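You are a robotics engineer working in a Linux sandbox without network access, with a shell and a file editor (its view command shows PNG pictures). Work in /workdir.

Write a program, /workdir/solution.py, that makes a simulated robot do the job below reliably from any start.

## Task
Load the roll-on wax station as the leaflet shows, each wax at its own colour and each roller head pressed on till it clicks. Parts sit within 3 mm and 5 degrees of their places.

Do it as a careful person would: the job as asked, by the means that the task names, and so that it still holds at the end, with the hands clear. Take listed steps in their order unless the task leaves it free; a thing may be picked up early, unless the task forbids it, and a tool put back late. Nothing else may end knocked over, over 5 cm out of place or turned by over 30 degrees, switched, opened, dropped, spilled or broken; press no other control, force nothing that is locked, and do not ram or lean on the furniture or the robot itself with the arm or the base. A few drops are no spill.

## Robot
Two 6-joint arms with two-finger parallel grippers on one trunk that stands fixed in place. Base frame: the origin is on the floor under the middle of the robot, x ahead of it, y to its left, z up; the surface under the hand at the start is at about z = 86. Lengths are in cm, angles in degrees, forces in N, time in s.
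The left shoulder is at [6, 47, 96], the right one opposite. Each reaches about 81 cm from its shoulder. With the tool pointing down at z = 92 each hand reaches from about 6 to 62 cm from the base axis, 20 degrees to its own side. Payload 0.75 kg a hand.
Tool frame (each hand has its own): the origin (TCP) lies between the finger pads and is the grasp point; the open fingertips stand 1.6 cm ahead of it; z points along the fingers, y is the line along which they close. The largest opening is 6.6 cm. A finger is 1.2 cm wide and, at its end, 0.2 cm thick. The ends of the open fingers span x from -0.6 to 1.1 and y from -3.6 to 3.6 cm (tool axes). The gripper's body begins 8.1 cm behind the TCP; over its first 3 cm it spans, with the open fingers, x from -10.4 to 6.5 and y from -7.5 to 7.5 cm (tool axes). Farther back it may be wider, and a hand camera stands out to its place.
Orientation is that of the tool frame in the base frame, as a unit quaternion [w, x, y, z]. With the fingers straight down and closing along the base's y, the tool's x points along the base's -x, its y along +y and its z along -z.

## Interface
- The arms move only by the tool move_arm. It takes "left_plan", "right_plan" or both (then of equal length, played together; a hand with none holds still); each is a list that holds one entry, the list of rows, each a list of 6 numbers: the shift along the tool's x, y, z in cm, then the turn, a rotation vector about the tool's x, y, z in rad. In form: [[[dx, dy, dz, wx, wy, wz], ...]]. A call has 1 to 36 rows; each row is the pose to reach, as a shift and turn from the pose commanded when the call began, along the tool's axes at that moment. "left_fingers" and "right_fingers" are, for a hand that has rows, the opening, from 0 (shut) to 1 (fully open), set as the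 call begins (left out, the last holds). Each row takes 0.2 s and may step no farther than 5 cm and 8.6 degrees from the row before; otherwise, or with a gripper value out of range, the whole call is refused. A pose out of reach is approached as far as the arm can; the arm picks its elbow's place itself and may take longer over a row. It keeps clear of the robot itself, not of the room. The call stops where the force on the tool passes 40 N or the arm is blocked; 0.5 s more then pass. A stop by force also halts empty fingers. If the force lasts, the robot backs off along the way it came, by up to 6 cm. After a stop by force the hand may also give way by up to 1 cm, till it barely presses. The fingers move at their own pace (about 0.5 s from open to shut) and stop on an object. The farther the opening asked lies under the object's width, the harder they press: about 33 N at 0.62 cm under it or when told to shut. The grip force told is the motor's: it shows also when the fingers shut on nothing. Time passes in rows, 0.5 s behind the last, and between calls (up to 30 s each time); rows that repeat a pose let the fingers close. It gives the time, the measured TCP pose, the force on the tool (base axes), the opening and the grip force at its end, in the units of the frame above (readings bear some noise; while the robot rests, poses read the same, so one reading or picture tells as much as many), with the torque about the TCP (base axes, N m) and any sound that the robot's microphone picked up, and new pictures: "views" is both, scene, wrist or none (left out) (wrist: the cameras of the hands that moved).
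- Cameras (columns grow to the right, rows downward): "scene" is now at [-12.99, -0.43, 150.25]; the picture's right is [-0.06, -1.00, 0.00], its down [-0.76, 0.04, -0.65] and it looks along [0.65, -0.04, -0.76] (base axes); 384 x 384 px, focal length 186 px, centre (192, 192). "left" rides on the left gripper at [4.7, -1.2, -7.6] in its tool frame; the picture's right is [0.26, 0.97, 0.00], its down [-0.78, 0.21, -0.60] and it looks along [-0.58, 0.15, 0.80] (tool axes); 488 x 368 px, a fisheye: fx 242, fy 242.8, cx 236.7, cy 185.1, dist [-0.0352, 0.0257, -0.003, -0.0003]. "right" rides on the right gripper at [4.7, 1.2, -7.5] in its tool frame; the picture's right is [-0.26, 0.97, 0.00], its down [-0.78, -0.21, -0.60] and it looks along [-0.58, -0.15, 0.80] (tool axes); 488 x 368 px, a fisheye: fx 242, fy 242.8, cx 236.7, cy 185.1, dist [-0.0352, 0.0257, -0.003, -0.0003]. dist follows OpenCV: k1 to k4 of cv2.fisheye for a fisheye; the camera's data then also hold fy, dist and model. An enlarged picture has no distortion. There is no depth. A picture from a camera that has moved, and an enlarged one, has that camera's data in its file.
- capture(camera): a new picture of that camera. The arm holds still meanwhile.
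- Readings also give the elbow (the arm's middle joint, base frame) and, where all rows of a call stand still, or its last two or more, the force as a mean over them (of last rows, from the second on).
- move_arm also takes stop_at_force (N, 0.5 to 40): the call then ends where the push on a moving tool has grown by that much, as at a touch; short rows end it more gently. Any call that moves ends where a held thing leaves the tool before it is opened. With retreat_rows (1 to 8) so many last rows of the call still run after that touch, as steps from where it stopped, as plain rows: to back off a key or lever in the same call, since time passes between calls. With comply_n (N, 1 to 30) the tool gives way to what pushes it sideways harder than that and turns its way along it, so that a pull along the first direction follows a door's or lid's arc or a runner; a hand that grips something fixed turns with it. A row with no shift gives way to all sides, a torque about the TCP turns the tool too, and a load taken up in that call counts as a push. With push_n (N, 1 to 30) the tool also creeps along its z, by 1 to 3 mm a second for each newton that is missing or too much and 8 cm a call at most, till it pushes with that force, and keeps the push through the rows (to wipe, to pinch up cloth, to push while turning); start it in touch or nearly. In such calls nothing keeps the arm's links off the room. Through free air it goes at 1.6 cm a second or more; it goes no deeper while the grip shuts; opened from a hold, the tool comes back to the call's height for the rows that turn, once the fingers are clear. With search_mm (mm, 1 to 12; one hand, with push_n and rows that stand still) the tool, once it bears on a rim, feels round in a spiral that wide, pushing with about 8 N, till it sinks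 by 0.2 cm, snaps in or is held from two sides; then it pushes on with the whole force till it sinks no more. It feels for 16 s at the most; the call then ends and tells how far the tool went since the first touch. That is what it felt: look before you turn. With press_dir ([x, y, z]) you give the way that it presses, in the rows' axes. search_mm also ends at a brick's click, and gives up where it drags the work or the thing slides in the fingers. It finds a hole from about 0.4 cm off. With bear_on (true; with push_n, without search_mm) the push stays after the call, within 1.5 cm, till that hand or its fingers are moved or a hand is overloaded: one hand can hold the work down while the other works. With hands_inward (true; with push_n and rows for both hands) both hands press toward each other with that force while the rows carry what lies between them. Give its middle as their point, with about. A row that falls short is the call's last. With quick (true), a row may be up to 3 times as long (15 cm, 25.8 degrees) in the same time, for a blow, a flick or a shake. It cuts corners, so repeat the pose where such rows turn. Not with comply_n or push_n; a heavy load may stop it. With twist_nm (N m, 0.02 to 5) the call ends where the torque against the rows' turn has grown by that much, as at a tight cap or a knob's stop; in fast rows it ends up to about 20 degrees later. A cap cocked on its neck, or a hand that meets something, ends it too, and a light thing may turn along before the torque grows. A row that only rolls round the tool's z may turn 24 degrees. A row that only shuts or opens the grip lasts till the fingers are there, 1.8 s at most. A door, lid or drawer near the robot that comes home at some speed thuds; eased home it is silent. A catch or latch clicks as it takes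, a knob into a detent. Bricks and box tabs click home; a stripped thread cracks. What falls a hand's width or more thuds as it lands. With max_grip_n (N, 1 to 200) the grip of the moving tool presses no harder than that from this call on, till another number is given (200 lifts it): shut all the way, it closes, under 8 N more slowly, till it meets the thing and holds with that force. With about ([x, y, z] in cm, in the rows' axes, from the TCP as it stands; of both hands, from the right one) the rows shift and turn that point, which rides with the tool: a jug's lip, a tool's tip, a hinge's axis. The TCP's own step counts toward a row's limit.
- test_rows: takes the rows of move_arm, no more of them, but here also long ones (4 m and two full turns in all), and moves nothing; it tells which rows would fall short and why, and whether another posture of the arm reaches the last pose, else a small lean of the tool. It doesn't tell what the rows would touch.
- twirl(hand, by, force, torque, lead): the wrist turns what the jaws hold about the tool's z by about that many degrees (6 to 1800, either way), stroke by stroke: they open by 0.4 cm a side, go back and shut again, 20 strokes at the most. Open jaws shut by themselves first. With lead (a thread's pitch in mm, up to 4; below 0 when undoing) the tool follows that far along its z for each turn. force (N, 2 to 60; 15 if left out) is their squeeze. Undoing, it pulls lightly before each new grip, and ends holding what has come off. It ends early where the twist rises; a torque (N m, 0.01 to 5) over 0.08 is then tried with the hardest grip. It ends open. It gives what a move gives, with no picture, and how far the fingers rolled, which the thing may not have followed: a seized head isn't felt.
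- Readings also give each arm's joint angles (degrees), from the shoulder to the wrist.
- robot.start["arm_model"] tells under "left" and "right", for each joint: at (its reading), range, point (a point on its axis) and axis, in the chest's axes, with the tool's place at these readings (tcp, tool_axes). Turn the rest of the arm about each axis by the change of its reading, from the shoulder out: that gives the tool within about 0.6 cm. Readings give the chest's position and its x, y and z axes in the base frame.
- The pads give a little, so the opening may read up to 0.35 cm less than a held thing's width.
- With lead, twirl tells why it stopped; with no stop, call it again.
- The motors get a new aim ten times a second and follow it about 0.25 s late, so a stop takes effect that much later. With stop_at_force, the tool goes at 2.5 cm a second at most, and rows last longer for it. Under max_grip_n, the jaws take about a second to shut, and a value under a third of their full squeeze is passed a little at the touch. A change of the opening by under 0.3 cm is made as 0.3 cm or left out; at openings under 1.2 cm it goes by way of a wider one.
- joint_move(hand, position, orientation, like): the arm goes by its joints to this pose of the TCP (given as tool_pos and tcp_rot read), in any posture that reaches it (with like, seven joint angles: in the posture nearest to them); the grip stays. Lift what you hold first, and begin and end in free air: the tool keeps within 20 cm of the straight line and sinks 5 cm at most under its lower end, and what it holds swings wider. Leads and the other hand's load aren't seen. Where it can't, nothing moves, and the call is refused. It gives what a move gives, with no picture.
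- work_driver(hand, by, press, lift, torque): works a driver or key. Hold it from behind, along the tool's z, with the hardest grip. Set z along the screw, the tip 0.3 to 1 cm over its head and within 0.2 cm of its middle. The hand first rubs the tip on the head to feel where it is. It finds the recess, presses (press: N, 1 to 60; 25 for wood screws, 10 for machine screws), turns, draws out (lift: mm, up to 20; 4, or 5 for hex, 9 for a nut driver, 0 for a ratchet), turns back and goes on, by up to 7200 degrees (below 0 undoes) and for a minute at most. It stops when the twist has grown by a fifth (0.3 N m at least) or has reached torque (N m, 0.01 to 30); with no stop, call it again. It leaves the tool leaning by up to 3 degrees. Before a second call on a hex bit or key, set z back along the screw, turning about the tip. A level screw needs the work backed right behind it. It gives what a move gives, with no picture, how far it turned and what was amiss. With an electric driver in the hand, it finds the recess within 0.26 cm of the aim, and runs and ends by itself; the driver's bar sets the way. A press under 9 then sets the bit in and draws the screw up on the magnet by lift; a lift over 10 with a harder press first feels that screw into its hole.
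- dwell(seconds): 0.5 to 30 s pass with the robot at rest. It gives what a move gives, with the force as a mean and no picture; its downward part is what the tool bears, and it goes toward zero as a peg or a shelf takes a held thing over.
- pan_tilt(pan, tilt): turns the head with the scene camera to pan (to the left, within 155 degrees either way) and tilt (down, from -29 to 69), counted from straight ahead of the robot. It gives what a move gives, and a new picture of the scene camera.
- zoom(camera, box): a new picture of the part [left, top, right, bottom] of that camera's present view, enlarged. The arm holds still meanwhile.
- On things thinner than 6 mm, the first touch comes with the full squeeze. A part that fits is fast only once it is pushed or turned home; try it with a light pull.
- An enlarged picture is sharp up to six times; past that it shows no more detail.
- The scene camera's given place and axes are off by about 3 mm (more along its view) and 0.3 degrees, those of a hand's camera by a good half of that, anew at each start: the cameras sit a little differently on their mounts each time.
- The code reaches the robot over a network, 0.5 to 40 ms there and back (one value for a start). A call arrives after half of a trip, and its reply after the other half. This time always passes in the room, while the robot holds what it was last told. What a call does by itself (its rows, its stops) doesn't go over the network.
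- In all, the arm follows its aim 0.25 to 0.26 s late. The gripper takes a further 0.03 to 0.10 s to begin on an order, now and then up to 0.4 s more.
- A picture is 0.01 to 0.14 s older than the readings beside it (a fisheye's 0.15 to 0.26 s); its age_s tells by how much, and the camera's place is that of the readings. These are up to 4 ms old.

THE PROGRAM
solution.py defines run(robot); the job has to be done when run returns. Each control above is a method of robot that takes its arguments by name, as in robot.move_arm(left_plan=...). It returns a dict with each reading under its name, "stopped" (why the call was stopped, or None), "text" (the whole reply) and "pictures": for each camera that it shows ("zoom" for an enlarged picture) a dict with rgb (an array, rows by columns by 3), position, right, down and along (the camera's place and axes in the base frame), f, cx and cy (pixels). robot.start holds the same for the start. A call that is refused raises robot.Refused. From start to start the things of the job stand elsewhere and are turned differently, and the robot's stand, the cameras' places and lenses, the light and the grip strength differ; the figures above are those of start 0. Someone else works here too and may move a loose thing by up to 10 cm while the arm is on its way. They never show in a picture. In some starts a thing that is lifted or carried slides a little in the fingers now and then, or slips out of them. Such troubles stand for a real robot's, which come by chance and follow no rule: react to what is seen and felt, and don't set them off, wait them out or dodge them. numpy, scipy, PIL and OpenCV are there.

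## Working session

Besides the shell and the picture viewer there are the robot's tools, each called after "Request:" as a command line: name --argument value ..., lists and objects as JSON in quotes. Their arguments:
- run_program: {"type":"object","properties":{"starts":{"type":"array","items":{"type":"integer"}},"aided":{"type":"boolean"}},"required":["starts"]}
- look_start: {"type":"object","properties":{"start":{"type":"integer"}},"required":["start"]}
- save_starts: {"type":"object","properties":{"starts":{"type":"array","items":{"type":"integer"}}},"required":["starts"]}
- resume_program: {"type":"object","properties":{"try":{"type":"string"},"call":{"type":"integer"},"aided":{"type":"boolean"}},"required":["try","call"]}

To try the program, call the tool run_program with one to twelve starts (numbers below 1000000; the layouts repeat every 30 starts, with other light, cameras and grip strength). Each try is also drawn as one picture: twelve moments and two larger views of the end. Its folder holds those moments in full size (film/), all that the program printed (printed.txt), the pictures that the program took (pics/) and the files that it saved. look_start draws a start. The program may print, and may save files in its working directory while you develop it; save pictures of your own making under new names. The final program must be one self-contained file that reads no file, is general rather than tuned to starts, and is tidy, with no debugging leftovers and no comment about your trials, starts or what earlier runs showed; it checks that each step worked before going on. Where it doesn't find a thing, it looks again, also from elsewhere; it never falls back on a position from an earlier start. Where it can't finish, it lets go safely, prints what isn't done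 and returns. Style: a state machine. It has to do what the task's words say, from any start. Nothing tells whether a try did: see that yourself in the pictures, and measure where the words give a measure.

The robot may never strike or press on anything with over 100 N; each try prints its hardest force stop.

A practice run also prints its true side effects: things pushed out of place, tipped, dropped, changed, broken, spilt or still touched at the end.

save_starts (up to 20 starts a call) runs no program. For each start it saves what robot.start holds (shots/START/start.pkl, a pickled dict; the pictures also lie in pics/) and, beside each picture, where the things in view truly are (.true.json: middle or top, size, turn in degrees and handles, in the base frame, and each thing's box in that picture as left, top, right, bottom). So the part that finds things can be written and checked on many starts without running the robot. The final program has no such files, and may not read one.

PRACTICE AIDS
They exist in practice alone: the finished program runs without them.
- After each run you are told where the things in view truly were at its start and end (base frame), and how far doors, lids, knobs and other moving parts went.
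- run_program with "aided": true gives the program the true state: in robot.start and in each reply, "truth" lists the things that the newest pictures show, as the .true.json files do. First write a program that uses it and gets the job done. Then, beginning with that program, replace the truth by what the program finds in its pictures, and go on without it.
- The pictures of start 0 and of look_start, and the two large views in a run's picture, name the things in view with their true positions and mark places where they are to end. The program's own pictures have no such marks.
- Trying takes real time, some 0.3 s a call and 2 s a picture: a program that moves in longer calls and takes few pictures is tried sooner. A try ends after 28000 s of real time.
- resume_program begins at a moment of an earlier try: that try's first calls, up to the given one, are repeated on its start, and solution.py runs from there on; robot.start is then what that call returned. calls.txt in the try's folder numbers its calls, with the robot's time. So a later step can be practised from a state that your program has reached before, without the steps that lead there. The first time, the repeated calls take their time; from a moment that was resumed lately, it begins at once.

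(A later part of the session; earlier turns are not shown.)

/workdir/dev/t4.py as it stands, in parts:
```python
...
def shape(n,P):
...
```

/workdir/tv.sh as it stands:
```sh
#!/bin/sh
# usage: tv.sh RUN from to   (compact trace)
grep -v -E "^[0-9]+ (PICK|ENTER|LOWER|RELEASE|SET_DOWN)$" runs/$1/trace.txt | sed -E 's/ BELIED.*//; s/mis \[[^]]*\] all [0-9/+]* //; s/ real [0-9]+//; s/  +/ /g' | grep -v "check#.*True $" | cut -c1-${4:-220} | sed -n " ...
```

Request:
run_program --starts '[0,2,4,6,7,8,9,12,13,14]'

```text
start 0: the program ran to its end; ended at 1227 s after 906 calls; force stops 0; side effects: none; picture: runs/016_start0/film.png
truly, at the start (base frame, cm): wax heater dock middle [42.2, 14.7, 87.7], turned -88.0 degrees; cartridge heater middle [48.4, -6.8, 91.3], turned -90.0 degrees; honey wax refill middle [36.0, -27.0, 92.0], turned 43.0 degrees; dust cover middle [36.2, -38.5, 87.7], turned 42.0 degrees; cartridge heater middle [48.4, -16.6, 91.3], turned -90.0 degrees; rose wax refill middle [42.1, -3.2, 92.0], turned 22.0 degrees; dust cover middle [42.5, -36.2, 87.7], turned -90.0 degrees; cartridge heater middle [48.5, -26.4, 91.3], turned -90.0 degrees; azulene wax refill middle [41.9, -16.6, 92.0], turned -90.0 degrees; dust cover middle [48.7, -36.2, 87.7], turned -90.0 degrees; yellow roller head middle [36.2, -14.3, 87.5], turned 47.0 degrees; pink roller head middle [37.2, -21.2, 87.5], turned 30.0 degrees; blue roller head middle [35.8, -6.8, 87.8], turned -90.0 degrees; wax station leaflet middle [43.5, 57.0, 99.3], turned -84.0 degrees; waxing parts tray middle [42.4, -21.5, 86.4], turned -90.0 degrees; mask bowl middle [65.0, 49.0, 89.1], turned 90.0 degrees
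truly, at the end (base frame, cm): wax heater dock middle [42.2, 14.7, 87.7], turned -88.0 degrees; cartridge heater middle [43.6, 6.7, 92.3], turned -88.0 degrees; honey wax refill middle [42.9, 22.7, 94.6], turned 92.0 degrees; dust cover middle [43.0, 22.7, 101.1], turned -87.0 degrees; cartridge heater middle [43.2, 14.8, 92.3], turned -87.0 degrees; rose wax refill middle [43.2, 14.8, 94.6], turned 93.0 degrees; dust cover middle [43.3, 14.7, 101.1], turned 94.0 degrees; cartridge heater middle [42.9, 22.7, 92.3], turned 92.0 degrees; azulene wax refill middle [43.6, 6.7, 94.6], turned -87.0 degrees; dust cover middle [43.6, 6.6, 101.1], turned -87.0 degrees; yellow roller head middle [42.9, 22.7, 100.8], turned -87.0 degrees; pink roller head middle [43.3, 14.8, 100.8], turned 94.0 degrees; blue roller head middle [43.7, 6.7, 100.8], turned -86.0 degrees; wax station leaflet middle [43.5, 57.0, 99.3], turned -84.0 degrees; waxing parts tray middle [42.5, -21.3, 86.4], turned -90.0 degrees
truly, parts that move: palettes drawer slides from 0 (shut) to 308 (open) mm: 0 at the start, 0 to 0 on the way, 0 at the end; sachets drawer slides from 0 (shut) to 308 (open) mm: 0 at the start, 0 to 0 on the way, 0 at the end; bench scale tare button slides from 0 (shut) to 2 (open) mm: -0 at the start, -0 to -0 on the way, -0 at the end; lash cases drawer slides from 0 (shut) to 308 (open) mm: 0 at the start, 0 to 0 on the way, 0 at the end; ampoules drawer slides from 0 (shut) to 308 (open) mm: 0 at the start, 0 to 0 on the way, 0 at the end
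The wax station is loaded.
real 2321 s, moves 23, troubles 0

start 2: the program ran to its end; ended at 1129 s after 842 calls; force stops 0; side effects: none; picture: runs/016_start2/film.png
truly, at the start (base frame, cm): wax heater dock middle [46.5, 26.3, 87.7], turned -85.0 degrees; cartridge heater middle [48.8, 3.0, 91.3], turned -87.0 degrees; honey wax refill middle [43.5, -16.9, 92.0], turned -87.0 degrees; dust cover middle [38.1, -29.7, 87.7], turned -16.0 degrees; cartridge heater middle [49.4, -6.7, 91.3], turned -87.0 degrees; rose wax refill middle [42.3, 2.6, 92.0], turned -87.0 degrees; dust cover middle [44.6, -26.7, 87.7], turned -87.0 degrees; cartridge heater middle [50.0, -16.5, 91.3], turned -87.0 degrees; azulene wax refill middle [42.9, -7.1, 92.0], turned -87.0 degrees; dust cover middle [50.8, -26.3, 87.7], turned -87.0 degrees; yellow roller head middle [36.8, -7.5, 87.8], turned -87.0 degrees; pink roller head middle [37.6, -15.8, 87.5], turned 86.0 degrees; blue roller head middle [37.3, 5.3, 87.5], turned 26.0 degrees; waxing parts tray middle [43.7, -12.0, 86.4], turned -87.0 degrees; practice pad middle [64.5, 5.0, 87.1], turned -90.0 degrees; palettes drawer middle [50.4, -6.0, 74.2], slid to 0.0 (shut 0.0, open 30.8)
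truly, at the end (base frame, cm): wax heater dock middle [46.5, 26.3, 87.7], turned -85.0 degrees; cartridge heater middle [48.2, 18.3, 92.3], turned -85.0 degrees; honey wax refill middle [46.8, 34.4, 94.6], turned 95.0 degrees; dust cover middle [46.8, 34.3, 101.2], turned -85.0 degrees; cartridge heater middle [47.5, 26.3, 92.3], turned -85.0 degrees; rose wax refill middle [47.4, 26.3, 94.6], turned -85.0 degrees; dust cover middle [47.5, 26.2, 101.1], turned -84.0 degrees; cartridge heater middle [46.8, 34.3, 92.3], turned 95.0 degrees; azulene wax refill middle [48.2, 18.4, 94.6], turned -85.0 degrees; dust cover middle [48.2, 18.4, 101.1], turned -85.0 degrees; yellow roller head middle [46.8, 34.4, 100.8], turned 95.0 degrees; pink roller head middle [47.4, 26.3, 100.8], turned 96.0 degrees; blue roller head middle [48.2, 18.4, 100.8], turned 95.0 degrees; wax station leaflet middle [45.0, 65.5, 99.3], turned -87.0 degrees
truly, parts that move: palettes drawer slides from 0 (shut) to 308 (open) mm: 0 at the start, 0 to 0 on the way, 0 at the end; bench scale tare button slides from 0 (shut) to 2 (open) mm: -0 at the start, -0 to -0 on the way, -0 at the end; sachets drawer slides from 0 (shut) to 308 (open) mm: 0 at the start, 0 to 0 on the way, 0 at the end; lash cases drawer slides from 0 (shut) to 308 (open) mm: 0 at the start, 0 to 0 on the way, 0 at the end; ampoules drawer slides from 0 (shut) to 308 (open) mm: 0 at the start, 0 to 0 on the way, 0 at the end
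The wax station is loaded.
real 2316 s, moves 21, troubles 0

start 4: the program ran to its end; ended at 1138 s after 774 calls; force stops 0; side effects: none; picture: runs/016_start4/film.png
truly, at the start (base frame, cm): wax heater dock middle [32.0, 24.7, 87.7], turned 89.0 degrees; cartridge heater middle [39.0, 1.0, 91.3], turned -91.0 degrees; honey wax refill middle [32.2, -18.4, 92.0], turned -91.0 degrees; dust cover middle [26.3, -28.1, 87.7], turned -91.0 degrees; cartridge heater middle [38.9, -7.3, 91.3], turned 150.0 degrees; rose wax refill middle [32.5, 1.2, 92.0], turned -91.0 degrees; dust cover middle [32.5, -28.2, 87.7], turned -91.0 degrees; cartridge heater middle [38.7, -18.5, 91.3], turned -91.0 degrees; azulene wax refill middle [32.4, -8.6, 92.0], turned -91.0 degrees; dust cover middle [38.7, -28.4, 87.7], turned -91.0 degrees; yellow roller head middle [26.3, -6.3, 87.5], turned 175.0 degrees; pink roller head middle [27.1, -16.2, 87.5], turned 171.0 degrees; blue roller head middle [26.1, 3.3, 87.5], turned 41.0 degrees; waxing parts tray middle [32.8, -13.5, 86.4], turned -91.0 degrees; practice pad middle [54.5, -16.0, 87.1], turned -90.0 degrees; facial sponge middle [52.0, -35.0, 87.2]
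truly, at the end (base frame, cm): wax heater dock middle [32.0, 24.7, 87.7], turned 89.0 degrees; cartridge heater middle [30.8, 16.8, 92.3], turned -91.0 degrees; honey wax refill middle [30.8, 16.8, 94.6], turned -91.0 degrees; dust cover middle [30.8, 16.9, 101.1], turned -91.0 degrees; cartridge heater middle [30.9, 24.7, 92.3], turned -91.0 degrees; rose wax refill middle [30.9, 24.6, 94.6], turned -91.0 degrees; dust cover middle [30.9, 24.6, 101.1], turned -92.0 degrees; cartridge heater middle [31.1, 32.8, 92.3], turned -91.0 degrees; azulene wax refill middle [31.1, 32.8, 94.6], turned 89.0 degrees; dust cover middle [31.1, 32.9, 101.1], turned 89.0 degrees; yellow roller head middle [30.8, 16.8, 100.8], turned 89.0 degrees; pink roller head middle [30.9, 24.6, 100.8], turned 88.0 degrees; blue roller head middle [31.1, 32.8, 100.8], turned -92.0 degrees; wax station leaflet middle [35.0, 61.1, 99.3], turned -96.0 degrees; waxing parts tray middle [32.8, -13.5, 86.4], turned -91.0 degrees; facial sponge middle [52.0, -35.0, 87.2]
truly, parts that move: palettes drawer slides from 0 (shut) to 308 (open) mm: 0 at the start, 0 to 0 on the way, 0 at the end; sachets drawer slides from 0 (shut) to 308 (open) mm: 0 at the start, 0 to 0 on the way, 0 at the end; bench scale tare button slides from 0 (shut) to 2 (open) mm: -0 at the start, -0 to -0 on the way, -0 at the end; lash cases drawer slides from 0 (shut) to 308 (open) mm: 0 at the start, 0 to 0 on the way, 0 at the end; ampoules drawer slides from 0 (shut) to 308 (open) mm: 0 at the start, 0 to 0 on the way, 0 at the end
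The wax station is loaded.
real 2321 s, moves 21, troubles 0

start 6: the program ran to its end; ended at 1117 s after 758 calls; force stops 0; side effects: none; picture: runs/016_start6/film.png
truly, at the start (base frame, cm): wax heater dock middle [41.8, 34.5, 87.7], turned -75.0 degrees; cartridge heater middle [45.9, 8.9, 91.3], turned -93.0 degrees; honey wax refill middle [38.7, -13.2, 92.0], turned -57.0 degrees; dust cover middle [32.0, -19.7, 87.7], turned -93.0 degrees; cartridge heater middle [45.3, -0.9, 91.3], turned -93.0 degrees; rose wax refill middle [39.3, 7.9, 92.0], turned 177.0 degrees; dust cover middle [38.2, -20.1, 87.7], turned -93.0 degrees; cartridge heater middle [44.7, -10.7, 91.3], turned -93.0 degrees; azulene wax refill middle [38.6, -2.1, 92.0], turned -55.0 degrees; dust cover middle [43.8, -21.9, 87.7], turned -90.0 degrees; yellow roller head middle [31.3, -2.8, 87.6], turned -61.0 degrees; pink roller head middle [32.5, -12.8, 87.5], turned 64.0 degrees; blue roller head middle [33.3, 9.6, 87.8], turned -93.0 degrees; waxing parts tray middle [39.0, -5.4, 86.4], turned -93.0 degrees; practice pad middle [59.5, 15.0, 87.1], turned -90.0 degrees; practice pad middle [59.5, -6.0, 87.1], turned -90.0 degrees
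truly, at the end (base frame, cm): wax heater dock middle [41.8, 34.5, 87.7], turned -75.0 degrees; cartridge heater middle [44.9, 27.0, 92.3], turned -75.0 degrees; honey wax refill middle [40.6, 42.5, 94.6], turned 105.0 degrees; dust cover middle [44.9, 26.9, 101.1], turned -74.0 degrees; cartridge heater middle [42.8, 34.7, 92.3], turned 105.0 degrees; rose wax refill middle [42.8, 34.7, 94.6], turned 105.0 degrees; dust cover middle [42.8, 34.7, 101.1], turned -74.0 degrees; cartridge heater middle [40.7, 42.5, 92.3], turned 104.0 degrees; azulene wax refill middle [44.9, 26.9, 94.6], turned -75.0 degrees; dust cover middle [40.6, 42.5, 101.1], turned 104.0 degrees; yellow roller head middle [40.6, 42.5, 100.8], turned -76.0 degrees; pink roller head middle [42.8, 34.7, 100.8], turned 106.0 degrees; blue roller head middle [44.9, 26.9, 100.8], turned -75.0 degrees
truly, parts that move: palettes drawer slides from 0 (shut) to 308 (open) mm: 0 at the start, 0 to 0 on the way, 0 at the end; bench scale tare button slides from 0 (shut) to 2 (open) mm: -0 at the start, -0 to -0 on the way, -0 at the end; sachets drawer slides from 0 (shut) to 308 (open) mm: 0 at the start, 0 to 0 on the way, 0 at the end; ampoules drawer slides from 0 (shut) to 308 (open) mm: 0 at the start, 0 to 0 on the way, 0 at the end
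The wax station is loaded.
real 2301 s, moves 20, troubles 0

start 7: the program ran to its end; ended at 1417 s after 1051 calls; force stops 0; side effects: none; picture: runs/016_start7/film.png
truly, at the start (base frame, cm): wax heater dock middle [45.8, 19.5, 87.7], turned -80.0 degrees; cartridge heater middle [51.2, -2.4, 91.3], turned -91.0 degrees; honey wax refill middle [44.4, -21.8, 92.0], turned -91.0 degrees; dust cover middle [38.5, -31.5, 87.7], turned -91.0 degrees; cartridge heater middle [51.1, -12.2, 91.3], turned -91.0 degrees; rose wax refill middle [43.5, -6.4, 92.0], turned 14.0 degrees; dust cover middle [44.7, -31.7, 87.7], turned -91.0 degrees; cartridge heater middle [50.9, -22.0, 91.3], turned -91.0 degrees; azulene wax refill middle [44.6, -12.0, 92.0], turned -91.0 degrees; dust cover middle [50.9, -31.8, 87.7], turned -91.0 degrees; yellow roller head middle [38.5, -11.9, 87.8], turned -91.0 degrees; pink roller head middle [38.3, -21.7, 87.8], turned -91.0 degrees; blue roller head middle [43.7, -1.3, 87.5], turned 166.0 degrees; waxing parts tray middle [45.0, -17.0, 86.4], turned -91.0 degrees; practice pad middle [64.5, -21.0, 87.1], turned -90.0 degrees; facial sponge middle [62.0, -40.0, 87.2]
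truly, at the end (base frame, cm): wax heater dock middle [45.8, 19.5, 87.7], turned -80.0 degrees; cartridge heater middle [45.3, 27.5, 92.3], turned 101.0 degrees; honey wax refill middle [45.3, 27.4, 94.6], turned -79.0 degrees; dust cover middle [48.4, 11.8, 101.1], turned -79.0 degrees; cartridge heater middle [48.3, 11.8, 92.3], turned -80.0 degrees; rose wax refill middle [46.9, 19.6, 94.6], turned -79.0 degrees; dust cover middle [46.9, 19.6, 101.1], turned -78.0 degrees; cartridge heater middle [46.9, 19.6, 92.3], turned -79.0 degrees; azulene wax refill middle [48.4, 11.8, 94.6], turned -80.0 degrees; dust cover middle [45.3, 27.5, 101.1], turned 101.0 degrees; yellow roller head middle [45.3, 27.4, 100.8], turned -79.0 degrees; pink roller head middle [46.9, 19.6, 100.8], turned -78.0 degrees; blue roller head middle [48.4, 11.8, 100.8], turned 101.0 degrees; wax station leaflet middle [46.6, 55.8, 99.3], turned -89.0 degrees; waxing parts tray middle [45.0, -16.9, 86.4], turned -91.0 degrees
truly, parts that move: bench scale tare button slides from 0 (shut) to 2 (open) mm: -0 at the start, -0 to -0 on the way, -0 at the end; sachets drawer slides from 0 (shut) to 308 (open) mm: 0 at the start, 0 to 0 on the way, 0 at the end; palettes drawer slides from 0 (shut) to 308 (open) mm: 0 at the start, 0 to 0 on the way, 0 at the end
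PICK: something has been moved
The wax station is loaded.
real 2814 s, moves 27, troubles 1

start 8: the program ran to its end; ended at 938 s after 704 calls; force stops 3, the hardest at 41 N; side effects: none; picture: runs/016_start8/film.png
truly, at the start (base frame, cm): wax heater dock middle [33.8, 35.2, 87.7], turned 108.0 degrees; cartridge heater middle [39.6, 10.6, 91.3], turned -93.0 degrees; honey wax refill middle [33.3, -11.2, 92.0], turned -67.0 degrees; dust cover middle [26.0, -18.2, 87.7], turned -93.0 degrees; cartridge heater middle [39.1, 0.8, 91.3], turned -93.0 degrees; rose wax refill middle [33.1, 10.9, 92.0], turned -93.0 degrees; dust cover middle [32.2, -18.5, 87.7], turned -93.0 degrees; cartridge heater middle [38.6, -9.0, 91.3], turned -93.0 degrees; azulene wax refill middle [32.6, 1.1, 92.0], turned -93.0 degrees; dust cover middle [40.0, -21.3, 87.7], turned 76.0 degrees; yellow roller head middle [25.4, 0.5, 87.6], turned -137.0 degrees; pink roller head middle [26.1, -8.4, 87.8], turned -93.0 degrees; blue roller head middle [27.0, 11.2, 87.8], turned -93.0 degrees; waxing parts tray middle [32.9, -3.8, 86.4], turned -93.0 degrees; practice pad middle [54.5, 15.0, 87.1], turned -90.0 degrees; open clay mask tub middle [53.0, 37.0, 87.5], turned -90.0 degrees
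truly, at the end (base frame, cm): wax heater dock middle [33.8, 35.2, 87.7], turned 108.0 degrees; cartridge heater middle [35.4, 27.2, 92.3], turned -72.0 degrees; honey wax refill middle [35.4, 27.2, 94.6], turned -72.0 degrees; dust cover middle [34.6, 30.9, 100.0], turned -33.0 degrees; cartridge heater middle [32.9, 34.8, 92.3], turned -72.0 degrees; rose wax refill middle [33.0, 34.8, 94.6], turned -72.0 degrees; dust cover middle [33.0, 34.8, 101.1], turned -72.0 degrees; cartridge heater middle [30.4, 42.5, 92.3], turned 108.0 degrees; azulene wax refill middle [30.3, 42.5, 94.6], turned 108.0 degrees; dust cover middle [30.3, 42.5, 101.1], turned -71.0 degrees; yellow roller head middle [35.4, 27.2, 100.8], turned -72.0 degrees; pink roller head middle [33.0, 34.8, 100.8], turned -72.0 degrees; blue roller head middle [30.3, 42.5, 100.8], turned -71.0 degrees; open clay mask tub middle [53.0, 37.0, 87.5], turned -90.0 degrees; wax station leaflet middle [33.9, 73.6, 99.3], turned -84.0 degrees; facial sponge middle [52.0, -25.0, 87.2]
truly, parts that move: palettes drawer slides from 0 (shut) to 308 (open) mm: 0 at the start, 0 to 0 on the way, 0 at the end; bench scale tare button slides from 0 (shut) to 2 (open) mm: -0 at the start, -0 to -0 on the way, -0 at the end; sachets drawer slides from 0 (shut) to 308 (open) mm: 0 at the start, 0 to 0 on the way, 0 at the end; lash cases drawer slides from 0 (shut) to 308 (open) mm: 0 at the start, 0 to 0 on the way, 0 at the end; ampoules drawer slides from 0 (shut) to 308 (open) mm: 0 at the start, 0 to 0 on the way, 0 at the end
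ENTER: the left arm stopped: stopped in row 5 (left hand): the force on the tool passed its limit at 41 N (the readings are from after the stop); the commanded pose is now the measured one
ENTER: the left arm stopped: stopped in row 4 (left hand): the force on the tool passed its limit at 40 N (the readings are from after the stop); the commanded pose is now the measured one
ENTER: the left arm stopped: stopped in row 5 (left hand): the force on the tool passed its limit at 40 N (the readings are from after the stop); the commanded pose is now the measured one
The wax station is loaded.
real 2133 s, moves 18, troubles 3

start 9: the program ran to its end; ended at 1200 s after 825 calls; force stops 0; side effects: none; picture: runs/016_start9/film.png
truly, at the start (base frame, cm): wax heater dock middle [35.8, 24.7, 87.7], turned -99.0 degrees; cartridge heater middle [40.2, 0.3, 91.3], turned -89.0 degrees; honey wax refill middle [34.0, -19.4, 92.0], turned -89.0 degrees; dust cover middle [28.5, -29.3, 87.7], turned -89.0 degrees; cartridge heater middle [38.7, -9.4, 91.3], turned -76.0 degrees; rose wax refill middle [35.0, 0.8, 92.0], turned -117.0 degrees; dust cover middle [34.8, -31.2, 87.7], turned 146.0 degrees; cartridge heater middle [40.5, -19.3, 91.3], turned -89.0 degrees; azulene wax refill middle [33.9, -9.7, 92.0], turned -89.0 degrees; dust cover middle [40.9, -29.1, 87.7], turned -89.0 degrees; yellow roller head middle [28.8, -12.2, 87.5], turned -36.0 degrees; pink roller head middle [28.4, -18.7, 87.5], turned 100.0 degrees; blue roller head middle [27.6, 0.0, 87.8], turned -89.0 degrees; waxing parts tray middle [34.4, -14.5, 86.4], turned -89.0 degrees; facial sponge middle [52.0, -35.0, 87.2]; practice pad middle [54.5, -16.0, 87.1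], turned -90.0 degrees
truly, at the end (base frame, cm): wax heater dock middle [35.8, 24.7, 87.7], turned -99.0 degrees; cartridge heater middle [35.5, 16.6, 92.3], turned -99.0 degrees; honey wax refill middle [38.1, 32.4, 94.6], turned 80.0 degrees; dust cover middle [36.8, 24.4, 101.2], turned 82.0 degrees; cartridge heater middle [36.8, 24.5, 92.3], turned -99.0 degrees; rose wax refill middle [36.8, 24.4, 94.6], turned -99.0 degrees; dust cover middle [38.1, 32.4, 101.2], turned 80.0 degrees; cartridge heater middle [38.1, 32.5, 92.3], turned -99.0 degrees; azulene wax refill middle [35.5, 16.6, 94.6], turned -99.0 degrees; dust cover middle [35.6, 16.5, 101.1], turned -99.0 degrees; yellow roller head middle [38.1, 32.4, 100.8], turned -100.0 degrees; pink roller head middle [36.8, 24.4, 100.8], turned 81.0 degrees; blue roller head middle [35.5, 16.6, 100.8], turned -99.0 degrees; wax station leaflet middle [32.6, 66.3, 99.3], turned -90.0 degrees; waxing parts tray middle [34.5, -14.5, 86.4], turned -89.0 degrees; facial sponge middle [52.0, -35.0, 87.2]
truly, parts that move: palettes drawer slides from 0 (shut) to 308 (open) mm: 0 at the start, 0 to 0 on the way, 0 at the end; bench scale tare button slides from 0 (shut) to 2 (open) mm: -0 at the start, -0 to -0 on the way, -0 at the end; sachets drawer slides from 0 (shut) to 308 (open) mm: 0 at the start, 0 to 0 on the way, 0 at the end; ampoules drawer slides from 0 (shut) to 308 (open) mm: 0 at the start, 0 to 0 on the way, 0 at the end
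PICK: something has been moved
The wax station is loaded.
real 2417 s, moves 23, troubles 1

start 12: the program ran to its end; ended at 354 s after 217 calls; force stops 0; side effects: none; picture: runs/016_start12/film.png
truly, at the start (base frame, cm): wax heater dock middle [37.2, 31.4, 87.7], turned 111.0 degrees; cartridge heater middle [44.9, 8.9, 91.3], turned -92.0 degrees; honey wax refill middle [36.0, -13.5, 92.0], turned 124.0 degrees; dust cover middle [31.5, -20.0, 87.7], turned -92.0 degrees; cartridge heater middle [44.5, -0.9, 91.3], turned -92.0 degrees; rose wax refill middle [38.4, 9.1, 92.0], turned -92.0 degrees; dust cover middle [37.7, -20.3, 87.7], turned -92.0 degrees; cartridge heater middle [44.1, -10.7, 91.3], turned -92.0 degrees; azulene wax refill middle [38.0, -0.7, 92.0], turned -92.0 degrees; dust cover middle [43.9, -20.5, 87.7], turned -92.0 degrees; yellow roller head middle [31.2, -2.2, 87.5], turned 179.0 degrees; pink roller head middle [30.1, -10.4, 87.5], turned 93.0 degrees; blue roller head middle [32.3, 9.4, 87.8], turned -92.0 degrees; waxing parts tray middle [38.3, -5.6, 86.4], turned -92.0 degrees; practice pad middle [59.5, -11.0, 87.1], turned -90.0 degrees; palettes drawer middle [45.4, -1.0, 74.2], slid to 0.0 (shut 0.0, open 30.8)
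truly, at the end (base frame, cm): wax heater dock middle [37.2, 31.4, 87.7], turned 111.0 degrees; cartridge heater middle [39.2, 23.5, 92.3], turned -69.0 degrees; honey wax refill middle [39.2, 23.5, 94.6], turned 111.0 degrees; dust cover middle [31.5, -20.0, 87.7], turned -92.0 degrees; cartridge heater middle [36.3, 31.0, 92.3], turned -69.0 degrees; rose wax refill middle [38.4, 9.1, 92.0], turned -92.0 degrees; dust cover middle [37.7, -20.3, 87.7], turned -92.0 degrees; cartridge heater middle [33.3, 38.5, 92.3], turned 111.0 degrees; azulene wax refill middle [38.0, -0.7, 92.0], turned -92.0 degrees; dust cover middle [43.9, -20.5, 87.7], turned -92.0 degrees; yellow roller head middle [31.2, -2.2, 87.5], turned 179.0 degrees; pink roller head middle [30.1, -10.4, 87.5], turned 93.0 degrees; blue roller head middle [32.3, 9.4, 87.8], turned -92.0 degrees; wax station leaflet middle [39.5, 69.7, 99.3], turned -91.0 degrees
truly, parts that move: palettes drawer slides from 0 (shut) to 308 (open) mm: 0 at the start, 0 to 0 on the way, 0 at the end; bench scale tare button slides from 0 (shut) to 2 (open) mm: -0 at the start, -0 to -0 on the way, -0 at the end; sachets drawer slides from 0 (shut) to 308 (open) mm: 0 at the start, 0 to 0 on the way, 0 at the end
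PICK: something has been moved
Not done: honey head, honey cover, rose refill, rose head, rose cover, azulene refill, azulene head, azulene cover
real 950 s, moves 6, troubles 1

start 13: the program ran to its end; ended at 1032 s after 728 calls; force stops 0; side effects: none; picture: runs/016_start13/film.png
truly, at the start (base frame, cm): wax heater dock middle [43.5, 28.2, 87.7], turned -93.0 degrees; cartridge heater middle [43.6, 7.6, 91.3], turned -87.0 degrees; honey wax refill middle [38.0, -13.7, 92.0], turned -102.0 degrees; dust cover middle [31.2, -23.5, 87.7], turned -85.0 degrees; cartridge heater middle [42.0, -1.1, 91.3], turned -10.0 degrees; rose wax refill middle [37.1, 7.3, 92.0], turned -87.0 degrees; dust cover middle [39.0, -22.1, 87.7], turned -87.0 degrees; cartridge heater middle [44.9, -9.1, 91.3], turned 51.0 degrees; azulene wax refill middle [32.0, 2.4, 92.0], turned 105.0 degrees; dust cover middle [45.2, -21.8, 87.7], turned -87.0 degrees; yellow roller head middle [33.6, -6.1, 87.5], turned 77.0 degrees; pink roller head middle [31.9, -12.6, 87.8], turned -87.0 degrees; blue roller head middle [30.0, 9.8, 87.5], turned -85.0 degrees; waxing parts tray middle [38.3, -7.4, 86.4], turned -87.0 degrees; practice pad middle [59.5, -11.0, 87.1], turned -90.0 degrees; practice pad middle [59.5, 10.0, 87.1], turned -90.0 degrees
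truly, at the end (base frame, cm): wax heater dock middle [43.5, 28.2, 87.7], turned -93.0 degrees; cartridge heater middle [44.1, 20.2, 92.3], turned -93.0 degrees; honey wax refill middle [45.0, 36.2, 94.6], turned 87.0 degrees; dust cover middle [45.0, 36.2, 101.1], turned 87.0 degrees; cartridge heater middle [44.5, 28.2, 92.3], turned -93.0 degrees; rose wax refill middle [44.4, 28.1, 94.6], turned -93.0 degrees; dust cover middle [44.4, 28.1, 101.1], turned -93.0 degrees; cartridge heater middle [45.0, 36.2, 92.3], turned -93.0 degrees; azulene wax refill middle [44.0, 20.1, 94.6], turned 87.0 degrees; dust cover middle [44.0, 20.1, 101.2], turned -92.0 degrees; yellow roller head middle [45.0, 36.2, 100.8], turned -93.0 degrees; pink roller head middle [44.4, 28.1, 100.8], turned -93.0 degrees; blue roller head middle [44.0, 20.1, 100.8], turned 88.0 degrees; wax station leaflet middle [37.6, 70.5, 99.3], turned -88.0 degrees
truly, parts that move: palettes drawer slides from 0 (shut) to 308 (open) mm: 0 at the start, 0 to 0 on the way, 0 at the end; bench scale tare button slides from 0 (shut) to 2 (open) mm: -0 at the start, -0 to -0 on the way, -0 at the end; sachets drawer slides from 0 (shut) to 308 (open) mm: 0 at the start, 0 to 0 on the way, 0 at the end; lash cases drawer slides from 0 (shut) to 308 (open) mm: 0 at the start, 0 to 0 on the way, 0 at the end; ampoules drawer slides from 0 (shut) to 308 (open) mm: 0 at the start, 0 to 0 on the way, 0 at the end
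PICK: something has been moved
The wax station is loaded.
real 2203 s, moves 20, troubles 1

start 14: the program ran to its end; ended at 1013 s after 720 calls; force stops 0; side effects: none; picture: runs/016_start14/film.png
truly, at the start (base frame, cm): wax heater dock middle [35.1, 35.1, 87.7], turned 108.0 degrees; cartridge heater middle [39.4, 11.0, 91.3], turned 43.0 degrees; honey wax refill middle [32.4, -10.4, 92.0], turned -106.0 degrees; dust cover middle [25.9, -18.2, 87.7], turned -3.0 degrees; cartridge heater middle [38.7, 2.1, 91.3], turned -91.0 degrees; rose wax refill middle [32.4, 12.0, 92.0], turned -91.0 degrees; dust cover middle [32.4, -17.4, 87.7], turned -91.0 degrees; cartridge heater middle [38.6, -7.7, 91.3], turned -91.0 degrees; azulene wax refill middle [32.6, 3.4, 92.0], turned 6.0 degrees; dust cover middle [38.5, -15.1, 87.7], turned 148.0 degrees; yellow roller head middle [26.1, 2.3, 87.8], turned -91.0 degrees; pink roller head middle [31.2, -2.5, 87.5], turned 70.0 degrees; blue roller head middle [26.7, 13.9, 87.5], turned 46.0 degrees; waxing parts tray middle [32.6, -2.7, 86.4], turned -91.0 degrees; practice pad middle [54.5, -6.0, 87.1], turned -90.0 degrees; practice pad middle [54.5, 15.0, 87.1], turned -90.0 degrees
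truly, at the end (base frame, cm): wax heater dock middle [35.1, 35.0, 87.7], turned 108.0 degrees; cartridge heater middle [36.6, 27.1, 92.3], turned 108.0 degrees; honey wax refill middle [36.6, 27.2, 94.6], turned -72.0 degrees; dust cover middle [31.7, 42.4, 101.1], turned -72.0 degrees; cartridge heater middle [31.7, 42.4, 92.3], turned 108.0 degrees; rose wax refill middle [34.2, 34.7, 94.6], turned -72.0 degrees; dust cover middle [34.2, 34.8, 101.1], turned 109.0 degrees; cartridge heater middle [34.1, 34.7, 92.3], turned -72.0 degrees; azulene wax refill middle [31.7, 42.4, 94.6], turned 108.0 degrees; dust cover middle [36.6, 27.1, 101.1], turned -71.0 degrees; yellow roller head middle [36.6, 27.2, 100.8], turned -71.0 degrees; pink roller head middle [34.2, 34.7, 100.8], turned 109.0 degrees; blue roller head middle [31.7, 42.4, 100.8], turned 108.0 degrees; open clay mask tub middle [53.0, 37.0, 87.5], turned -90.0 degrees; facial sponge middle [52.0, -25.0, 87.2]; facial sponge middle [55.0, -34.0, 87.2]
truly, parts that move: palettes drawer slides from 0 (shut) to 308 (open) mm: 0 at the start, 0 to 0 on the way, 0 at the end; bench scale tare button slides from 0 (shut) to 2 (open) mm: -0 at the start, -0 to -0 on the way, -0 at the end; sachets drawer slides from 0 (shut) to 308 (open) mm: 0 at the start, 0 to 0 on the way, 0 at the end; lash cases drawer slides from 0 (shut) to 308 (open) mm: 0 at the start, 0 to 0 on the way, 0 at the end; ampoules drawer slides from 0 (shut) to 308 (open) mm: 0 at the start, 0 to 0 on the way, 0 at the end
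ENTER: the left arm stopped: stopped in row 6 (left hand): the held thing left the tool; the commanded pose is now the measured one
The wax station is loaded.
real 2193 s, moves 20, troubles 1
```

```bash
cd /workdir; grep -c . runs/016_start8/trace.txt; ./tv.sh 016_start8 1 2000 260 | tail -75
```

```text
359
700 go [-.05 .04 -.81 .28 .14 .24] F [-4.5 6 -2.7] w 2.73
704 look#97 l | cover [.41 .13 .01][-0 .1 -.2] 110/114+97/111 | tool [-.2 -.14 .01][.3 1.8 -.2] 43/95+0/0
704 check#98 True hheat:53/76
704 MOVE cover [28.61 12.16 87.71] left final [32.96 35.21 99.88] tilt 20 w 2.8 cost 0.1 call 513
708 look#100 l | cover [.05 -.01 .01][-0 .1 .3] 115/115+71/74 | tool [-.05 -.24 -.1][.1 -.1 .1] 44/92+0/0
721 check#101 True hrefi:15/23 rrefi:10/15 rhead:92/139 ahead:81/131 ccove:45/88 ccove:86/222
721 look#102 l | dock [0 .01 -.02][.2 -.2 -.1] 148/185+86/96 | refill [-.05 0 .12][.2 0 .3] 17/17+8/17 | tool [-.01 .03 .03][.1 -0 0] 12/95+27/55 | hold [.04 .02 -.09][-.2 -.1 .5] 80/83+74/88
724 look#103 l | dock [.01 .01 -.02][.3 -.2 .1] 131/149+111/126 | refill [-.04 .01 .1][.2 0 -.2] 15/16+8/15 | tool [.02 -0 -.02][-.2 .1 -.2] 19/95+51/55 | hold [-0 -.02 0][0 -.1 -.2] 76/82+83/88
732 REPLY 537 stopped in row 4 (left hand): the force on the tool passed its limit at 40 N (the readings are from after the stop); the commanded pose is now the measured one {}
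732 TROUBLE Trouble('the left arm stopped: stopped in row 4 (left hand): the force on the tool passed its limit at 40 N (the readings are from after the stop); the commanded pose is now the measured one')
732 RECOVER
740 check#104 True hrefi:14/23 rrefi:10/15 rhead:90/139 ahead:85/131 ccove:18/59 ccove:85/228
748 check#105 True ccove:24/76
748 look#106 l | tool [-0 -.02 .07][.4 .4 -.1] 12/95+32/51 | hold [.01 .03 -.11][.4 -19 -.3] 89/89+74/74
752 go [.15 .03 .18 .27 .1 .21] F [.6 -1.7 4.3] w 2.73
753 steer [.16 .08 .07 .27 .1 .2] F [2.4 -4.3 10.1] w 2.73
754 go [.15 .09 .07 .27 .1 .37] F [-4 6.8 -1.9] w 2.73
757 look#107 l | cover [.22 .03 -.01][-0 .1 -.8] 93/114+56/76 | tool [.25 -.07 -.1][-.1 1.1 -0] 43/95+0/0
757 check#108 True hheat:27/39
757 MOVE cover [27.38 12.38 87.69] left final [32.95 35.17 99.88] tilt 20 w 2.8 cost 0.1 call 560
761 look#110 l | cover [-.26 .05 .01][-0 -.1 .9] 114/116+110/122 | tool [-.07 -.04 -.04][-.4 .4 .4] 42/92+63/63
774 check#111 True hrefi:14/23 rhead:90/139 ahead:80/131 ccove:44/87 ccove:81/222
774 look#112 l | dock [-0 0 -.02][.2 -.2 -.1] 144/180+84/96 | refill [-.05 0 .13][.2 0 .1] 17/17+8/17 | tool [0 -.01 -0][.1 -0 .1] 10/95+27/56 | hold [-.1 .02 -.09][-.4 .9 .5] 81/84+68/88
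777 look#113 l | dock [.01 .01 -.02][.2 -.2 .1] 133/149+106/116 | refill [-.04 -.03 .09][.1 0 -.1] 28/29+8/15 | tool [-0 .04 .03][-.1 0 -.1] 34/95+51/55 | hold [-0 -.02 -.01][-.1 -.1 -.1] 77/83+77/88
785 REPLY 583 stopped in row 5 (left hand): the force on the tool passed its limit at 40 N (the readings are from after the stop); the commanded pose is now the measured one {}
785 TROUBLE Trouble('the left arm stopped: stopped in row 5 (left hand): the force on the tool passed its limit at 40 N (the readings are from after the stop); the commanded pose is now the measured one')
785 RECOVER
793 check#114 True hrefi:13/23 rrefi:9/15 rhead:90/139 ahead:82/131 ccove:21/60 ccove:78/228
801 check#115 True hheat:2/3 ccove:5/17
801 look#116 l | tool [-.08 .09 -.33][-0 1.1 0] 17/95+0/0 | hold [-.04 .03 -.19][.2 -14.8 -.8] 79/89+14/25
804 go [.07 .04 .53 -.08 -.09 -.42] F [1.8 -2 12.2] w 2.73
805 go [.03 .09 .53 .05 -.01 -.19] F [-3.7 4.7 -3.4] w 2.73
809 look#117 l | cover [.14 .06 0][.2 -.2 -.6] 123/135+98/103 | tool [-.16 -.13 .23][-.4 1.2 -.4] 43/93+0/0
809 check#118 True hheat:37/54
809 MOVE cover [28.97 12.14 87.7] left final [32.96 35.17 99.87] tilt 20 w 2.8 cost 0.1 call 605
812 check#119 True hheat:3/7
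812 look#120 l | cover [.06 -0 .02][-.1 .3 .2] 114/115+68/71 | tool [.08 -.15 -.05][.4 -1 .3] 43/91+0/0
826 check#121 True hrefi:13/23 rrefi:10/15 rhead:91/139 ahead:80/131 ccove:24/89 ccove:77/222
826 look#122 l | dock [-0 0 -.02][.2 -.2 -.1] 145/180+85/96 | refill [-.04 -0 .12][.2 0 -0] 18/18+9/16 | tool [-.03 .03 -0][-0 -.2 .1] 15/95+27/56 | hold [.03 .01 -.15][-.4 -.3 .2] 80/83+70/87
829 look#123 l | dock [.01 .01 -.02][.2 -.2 .1] 111/145+113/126 | refill [-.04 -0 .09][.2 0 -.1] 13/16+9/15 | tool [.04 0 .02][-.1 .1 -.3] 25/95+49/55 | hold [-0 -.01 0][-0 -.1 .1] 74/82+77/87
832 go [.06 .03 -.39 .08 .09 .01] F [.6 .6 5.5] w 2.73
833 go [.01 .05 -.77 .11 -.06 .01] F [7.2 -1.1 4.1] w 2.73
834 steer [-0 .07 -.98 .09 -.08 -.06] F [6.3 .1 5.6] w 2.73
835 steer [.02 .03 -1.05 .05 -.31 .12] F [6.3 -.8 6.6] w 2.73
836 steer [.02 -.07 -1.06 -.2 -.26 .1] F [-.1 .3 4.4] w 2.73
836 steer [.04 -.07 -1.08 -.37 -.3 .03] F [1.1 -.1 9.6] w 2.73
837 go [-.02 -.07 -1.07 -.39 -.14 .01] F [2.1 -.5 -2] w 2.73
840 look#124 l | cover [-.06 .13 .13][-.6 .4 .6] 60/116+94/125 | tool [-.01 .01 .01][.2 -.1 .1] 54/92+57/64
840 check#125 True hrefi:14/23 rrefi:8/15 rhead:43/130 ahead:81/131 ccove:87/125 ccove:80/222
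840 MOVE cover [40.01 -20.96 87.61] right to [27.25 -2.92 86.4] tilt 20 w 2.8 cost 6.5 call 638
859 check#126 True hrefi:14/23 rrefi:8/15 rhead:51/139 ahead:84/131 ccove:81/222
859 look#127 r | cover [-.02 -0 .04][-0 -.2 .5] 108/115+110/124 | tool [.22 .03 -.04][-.3 -.9 .2] 52/95+93/95
868 check#128 True hrefi:14/23 rrefi:8/15 rhead:48/139 ahead:83/131 ccove:79/222
868 look#129 r | tool [-.04 .1 -.13][-.2 .4 .4] 50/95+59/59 | hold [-.05 -.02 .07][-.5 -1.1 .1] 87/87+66/66
872 go [-0 .04 .35 -.12 -.05 .45] F [1.4 1.9 5.6] w 2.73
873 steer [-0 .09 .31 .04 -.01 .29] F [.3 1.6 6.9] w 2.73
873 steer [.07 .17 .27 .54 .28 -.39] F [2.6 3.4 10.8] w 2.73
874 go [.06 .17 .27 .54 .28 -.39] F [-6.2 -8.3 -1.2] w 2.73
878 look#130 r | cover [-.02 -.22 .02][.1 -0 -0] 115/115+78/81 | tool [.06 -.22 .26][-.2 -.5 -.5] 58/95+54/54
878 check#131 True hrefi:14/23 rrefi:8/15 rhead:46/139 ahead:83/131 ccove:79/222
878 MOVE cover [27.54 -2.77 87.72] left final [30.24 42.79 99.92] tilt 20 w 2.8 cost 0.3 call 665
893 look#133 l | cover [-.03 -.01 .02][-0 -.1 -.3] 115/115+85/89 | tool [-.12 -.01 -.03][-.3 -.3 -.2] 42/92+1/1
913 check#134 True hrefi:14/23 rrefi:8/15 rhead:53/139 ahead:85/131 ccove:42/89 ccove:79/222
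913 look#135 l | dock [-.02 0 .02][.1 -.1 .1] 95/115+56/61 | refill [-0 .01 .04][-0 -.3 0] 21/28+11/15 | tool [-.06 .01 .03][-.3 .3 -.3] 15/95+69/96 | hold [-.06 .01 -.07][.2 -.2 -.1] 76/85+73/90
916 look#136 l | dock [.01 .01 .02][.1 -.1 -0] 73/77+63/67 | refill [-.02 -.01 .03][-0 -.1 .4] 6/16+11/15 | tool [.02 .03 -.02][.1 .1 -.1] 12/95+69/96 | hold [-.01 -0 .01][.2 -.3 0] 73/85+81/86
922 go [.04 .03 -.44 .11 .12 .33] F [1 -.1 4.5] w 2.73
923 go [.12 .02 -.67 -.12 .02 .22] F [7.8 -2.2 3.9] w 2.73
924 steer [.01 -.02 -.96 .12 .04 -.13] F [8.9 -3.2 3.8] w 2.73
925 steer [.01 -0 -1.07 .07 -.2 -.26] F [8.7 -3.5 5] w 2.73
925 steer [.02 .04 -1.08 -.15 -.32 -.27] F [4.5 -3.7 7.6] w 2.73
926 steer [.01 .04 -1.09 -.21 -.44 -.12] F [5.9 -1.7 11.5] w 2.73
927 go [-.03 .04 -1.07 -.14 -.37 .05] F [-1.1 -.3 .2] w 2.73
930 look#137 l | cover [-.06 -.01 .05][.5 0 -.4] 105/115+107/122 | tool [-.03 -.03 -.03][-0 .2 -.1] 42/92+75/96
930 check#138 True hrefi:14/23 rrefi:7/15 arefi:7/15 rhead:50/139 ahead:2/118 ccove:84/222
930 FINISH
```

```bash
cd /workdir; ./tv.sh 016_start12 1 2000 260 | tail -50
```

```text
206 steer [-.01 .03 .14 .2 -.2 -.01] F [2.6 2.8 3] w 3.63
207 steer [-.09 .02 -.05 .06 .38 -.14] F [-13.1 -11.9 -.9] w 3.63
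208 steer [-.09 .02 -.05 .06 .38 -.14] F [-7.6 -7.2 1.7] w 3.63
208 steer [.2 .07 -.06 .18 -.24 -.37] F [1.1 .8 6] w 3.63
209 steer [.19 .1 -.06 .45 -.05 -.22] F [3.9 3 7.6] w 3.63
210 steer [.17 .11 -.06 .48 -.13 0] F [1.5 1.8 6.4] w 3.63
210 steer [.18 .12 -.06 .29 -.46 -.03] F [10.8 8.1 9.1] w 3.63
211 go [.18 .18 -.03 .4 -.41 .07] F [-1.4 -1.4 -.7] w 3.63
214 look#24 r | heater [.1 -0 -.01][-.1 -0 .1] 149/155+111/123 | tool [-.03 0 -.03][.1 0 -.1] 53/90+89/95
214 MOVE heater [45.15 -.12 91.29] left final [33.12 38.17 87.42] tilt 30 w 3.7 cost 2.2 call 118
230 check#26 True ddock:228/363
230 look#27 l | heater [.01 .01 -.01][-.1 0 -.2] 131/141+147/154 | tool [-0 .02 0][-.1 .2 -0] 43/90+50/50
253 check#28 True hheat:31/124
253 look#29 l | dock [-.03 .04 .01][-0 -.1 -0] 58/60+205/245 | tool [-.16 -0 -.2][-.3 .1 -.1] 6/31+87/96 | hold [.08 .02 -.14][.2 -.1 -.2] 142/170+124/127
258 look#30 l | dock [0 .04 .03][.1 -.1 .1] 72/78+120/165 | tool [.01 .07 -.03][-.2 .1 .3] 5/31+85/96 | hold [-.02 -0 0][.1 .1 -0] 126/137+104/111
263 go [.02 0 -.27 -.02 -.15 .24] F [1.2 -.4 3.6] w 3.63
264 go [.05 .08 -1.53 .19 -.12 .31] F [.3 -.8 3.5] w 3.63
265 steer [.06 0 -1.74 .08 -.18 .14] F [.5 -.6 3.8] w 3.63
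266 steer [.02 .04 -1.93 .02 -.24 -0] F [.9 -1.2 3.7] w 3.63
266 steer [.01 .05 -1.94 -.02 -.06 -.12] F [-2.4 2 8.3] w 3.63
267 go [.02 .06 -1.94 .01 -.21 -.16] F [2 -1.5 -2.3] w 3.63
270 look#31 l | heater [-.01 0 0][-.2 -.3 -.3] 142/145+120/129 | tool [.01 -.04 -0][.1 -.1 0] 34/89+82/96
270 check#32 True ddock:198/299
270 MOVE honey refill [35.64 -13.84 92] left final [38.82 23.18 89.02] tilt 40 w 2.2 cost 2.8 call 156
283 look#34 l | refill [.03 .03 0][.1 -.1 -0] 111/141+138/139 | tool [-0 -.01 .19][-.5 .2 -.5] 49/91+0/0
300 check#35 True hrefi:39/200
300 look#36 l | dock [.03 -.04 -0][.1 -.2 .1] 16/22+134/174 | heater [.01 -.04 -.01][0 .1 .3] 20/22+132/133 | tool [.01 .02 -.08][-.1 -.1 .1] 18/55+3/31 | hold [.12 .06 -.02][-.7 .3 -.5] 127/167+159/160
303 look#37 l | dock [.01 -.01 -.02][.1 -.2 .1] 16/16+125/179 | heater [.01 -.03 .01][-.1 .1 .3] 28/31+100/102 | tool [.03 .03 .01][-0 -.1 0] 26/55+6/31 | hold [.01 .01 .02][-.2 -0 -.4] 125/161+150/159
309 go [.14 -.05 -.28 -.22 -.47 .12] F [.6 -.3 4.4] w 2.15
311 go [.22 .04 -3.99 .1 -.49 .45] F [.6 .7 3.9] w 2.15
312 go [.16 .01 -7.04 -.15 -.13 .03] F [-.5 1.8 5.2] w 2.15
313 go [.15 0 -7.7 -.2 -.12 .37] F [.4 2.4 3.8] w 2.15
314 steer [.12 .02 -7.88 0 -.17 .16] F [1.4 2.2 4] w 2.15
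315 steer [.04 -.01 -8.1 .13 -.34 -.08] F [-.7 1 3.1] w 2.15
316 steer [.05 -.01 -8.14 .09 -.37 -.34] F [-1.7 1.1 4.8] w 2.15
316 steer [.15 -.05 -8.17 -.51 -.18 .1] F [-3 2.3 6.5] w 2.15
317 steer [.14 -.06 -8.17 -.53 0 .1] F [1.7 3.2 8.9] w 2.11
318 go [.13 -.07 -8.17 -.57 .09 .33] F [-2.9 1.6 -3.6] w 2.11
320 look#38 l | refill [.03 .01 .06][.1 -.5 -.4] 56/71+42/54 | tool [-.08 -.02 .09][.1 .1 -.2] 54/91+60/61
320 check#39 True ddock:206/298 hrefi:65/94
320 MOVE rose refill [38.12 8.81 92] left final [35.97 30.68 88.98] tilt 20 w 2.2 cost 0.1 call 200
325 LOST dock [36.89 31.05 87.68]
325 check#40 False ddock:144/304
325 TROUBLE Trouble('something has been moved')
325 RECOVER
338 SEARCH
338 find#42 ('dock', 'tray') missing ['dock']
338 SEARCH
338 find#43 ('dock', 'tray') missing ['dock']
338 FINISH
```

```bash
cd /workdir; python3 - <<'E'
import cv2,numpy as np
ims=[cv2.imread(f'runs/016_start12/look{n:03d}.jpg') for n in (39,40,42)]
w=max(i.shape[1] for i in ims)
cv2.imwrite('v/a.png',np.vstack([np.pad(i,((0,0),(0,w-i.shape[1]),(0,0))) for i in ims]))
print([i.shape for i in ims])
E
./tv.sh 016_start8 1 2000 240 | sed -n '255,290p'
```

```text
[(384, 1152, 3), (384, 1152, 3), (384, 1152, 3)]
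840 look#124 l | cover [-.06 .13 .13][-.6 .4 .6] 60/116+94/125 | tool [-.01 .01 .01][.2 -.1 .1] 54/92+57/64
840 check#125 True hrefi:14/23 rrefi:8/15 rhead:43/130 ahead:81/131 ccove:87/125 ccove:80/222
840 MOVE cover [40.01 -20.96 87.61] right to [27.25 -2.92 86.4] tilt 20 w 2.8 cost 6.5 call 638
859 check#126 True hrefi:14/23 rrefi:8/15 rhead:51/139 ahead:84/131 ccove:81/222
859 look#127 r | cover [-.02 -0 .04][-0 -.2 .5] 108/115+110/124 | tool [.22 .03 -.04][-.3 -.9 .2] 52/95+93/95
868 check#128 True hrefi:14/23 rrefi:8/15 rhead:48/139 ahead:83/131 ccove:79/222
868 look#129 r | tool [-.04 .1 -.13][-.2 .4 .4] 50/95+59/59 | hold [-.05 -.02 .07][-.5 -1.1 .1] 87/87+66/66
872 go [-0 .04 .35 -.12 -.05 .45] F [1.4 1.9 5.6] w 2.73
873 steer [-0 .09 .31 .04 -.01 .29] F [.3 1.6 6.9] w 2.73
873 steer [.07 .17 .27 .54 .28 -.39] F [2.6 3.4 10.8] w 2.73
874 go [.06 .17 .27 .54 .28 -.39] F [-6.2 -8.3 -1.2] w 2.73
878 look#130 r | cover [-.02 -.22 .02][.1 -0 -0] 115/115+78/81 | tool [.06 -.22 .26][-.2 -.5 -.5] 58/95+54/54
878 check#131 True hrefi:14/23 rrefi:8/15 rhead:46/139 ahead:83/131 ccove:79/222
878 MOVE cover [27.54 -2.77 87.72] left final [30.24 42.79 99.92] tilt 20 w 2.8 cost 0.3 call 665
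893 look#133 l | cover [-.03 -.01 .02][-0 -.1 -.3] 115/115+85/89 | tool [-.12 -.01 -.03][-.3 -.3 -.2] 42/92+1/1
913 check#134 True hrefi:14/23 rrefi:8/15 rhead:53/139 ahead:85/131 ccove:42/89 ccove:79/222
913 look#135 l | dock [-.02 0 .02][.1 -.1 .1] 95/115+56/61 | refill [-0 .01 .04][-0 -.3 0] 21/28+11/15 | tool [-.06 .01 .03][-.3 .3 -.3] 15/95+69/96 | hold [-.06 .01 -.07][.2 -.2 -.1] 76/85+73/90
916 look#136 l | dock [.01 .01 .02][.1 -.1 -0] 73/77+63/67 | refill [-.02 -.01 .03][-0 -.1 .4] 6/16+11/15 | tool [.02 .03 -.02][.1 .1 -.1] 12/95+69/96 | hold [-.01 -0 .01][.2 -.3 0] 73/85+81/86
922 go [.04 .03 -.44 .11 .12 .33] F [1 -.1 4.5] w 2.73
923 go [.12 .02 -.67 -.12 .02 .22] F [7.8 -2.2 3.9] w 2.73
924 steer [.01 -.02 -.96 .12 .04 -.13] F [8.9 -3.2 3.8] w 2.73
925 steer [.01 -0 -1.07 .07 -.2 -.26] F [8.7 -3.5 5] w 2.73
925 steer [.02 .04 -1.08 -.15 -.32 -.27] F [4.5 -3.7 7.6] w 2.73
926 steer [.01 .04 -1.09 -.21 -.44 -.12] F [5.9 -1.7 11.5] w 2.73
927 go [-.03 .04 -1.07 -.14 -.37 .05] F [-1.1 -.3 .2] w 2.73
930 look#137 l | cover [-.06 -.01 .05][.5 0 -.4] 105/115+107/122 | tool [-.03 -.03 -.03][-0 .2 -.1] 42/92+75/96
930 check#138 True hrefi:14/23 rrefi:7/15 arefi:7/15 rhead:50/139 ahead:2/118 ccove:84/222
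930 FINISH
```

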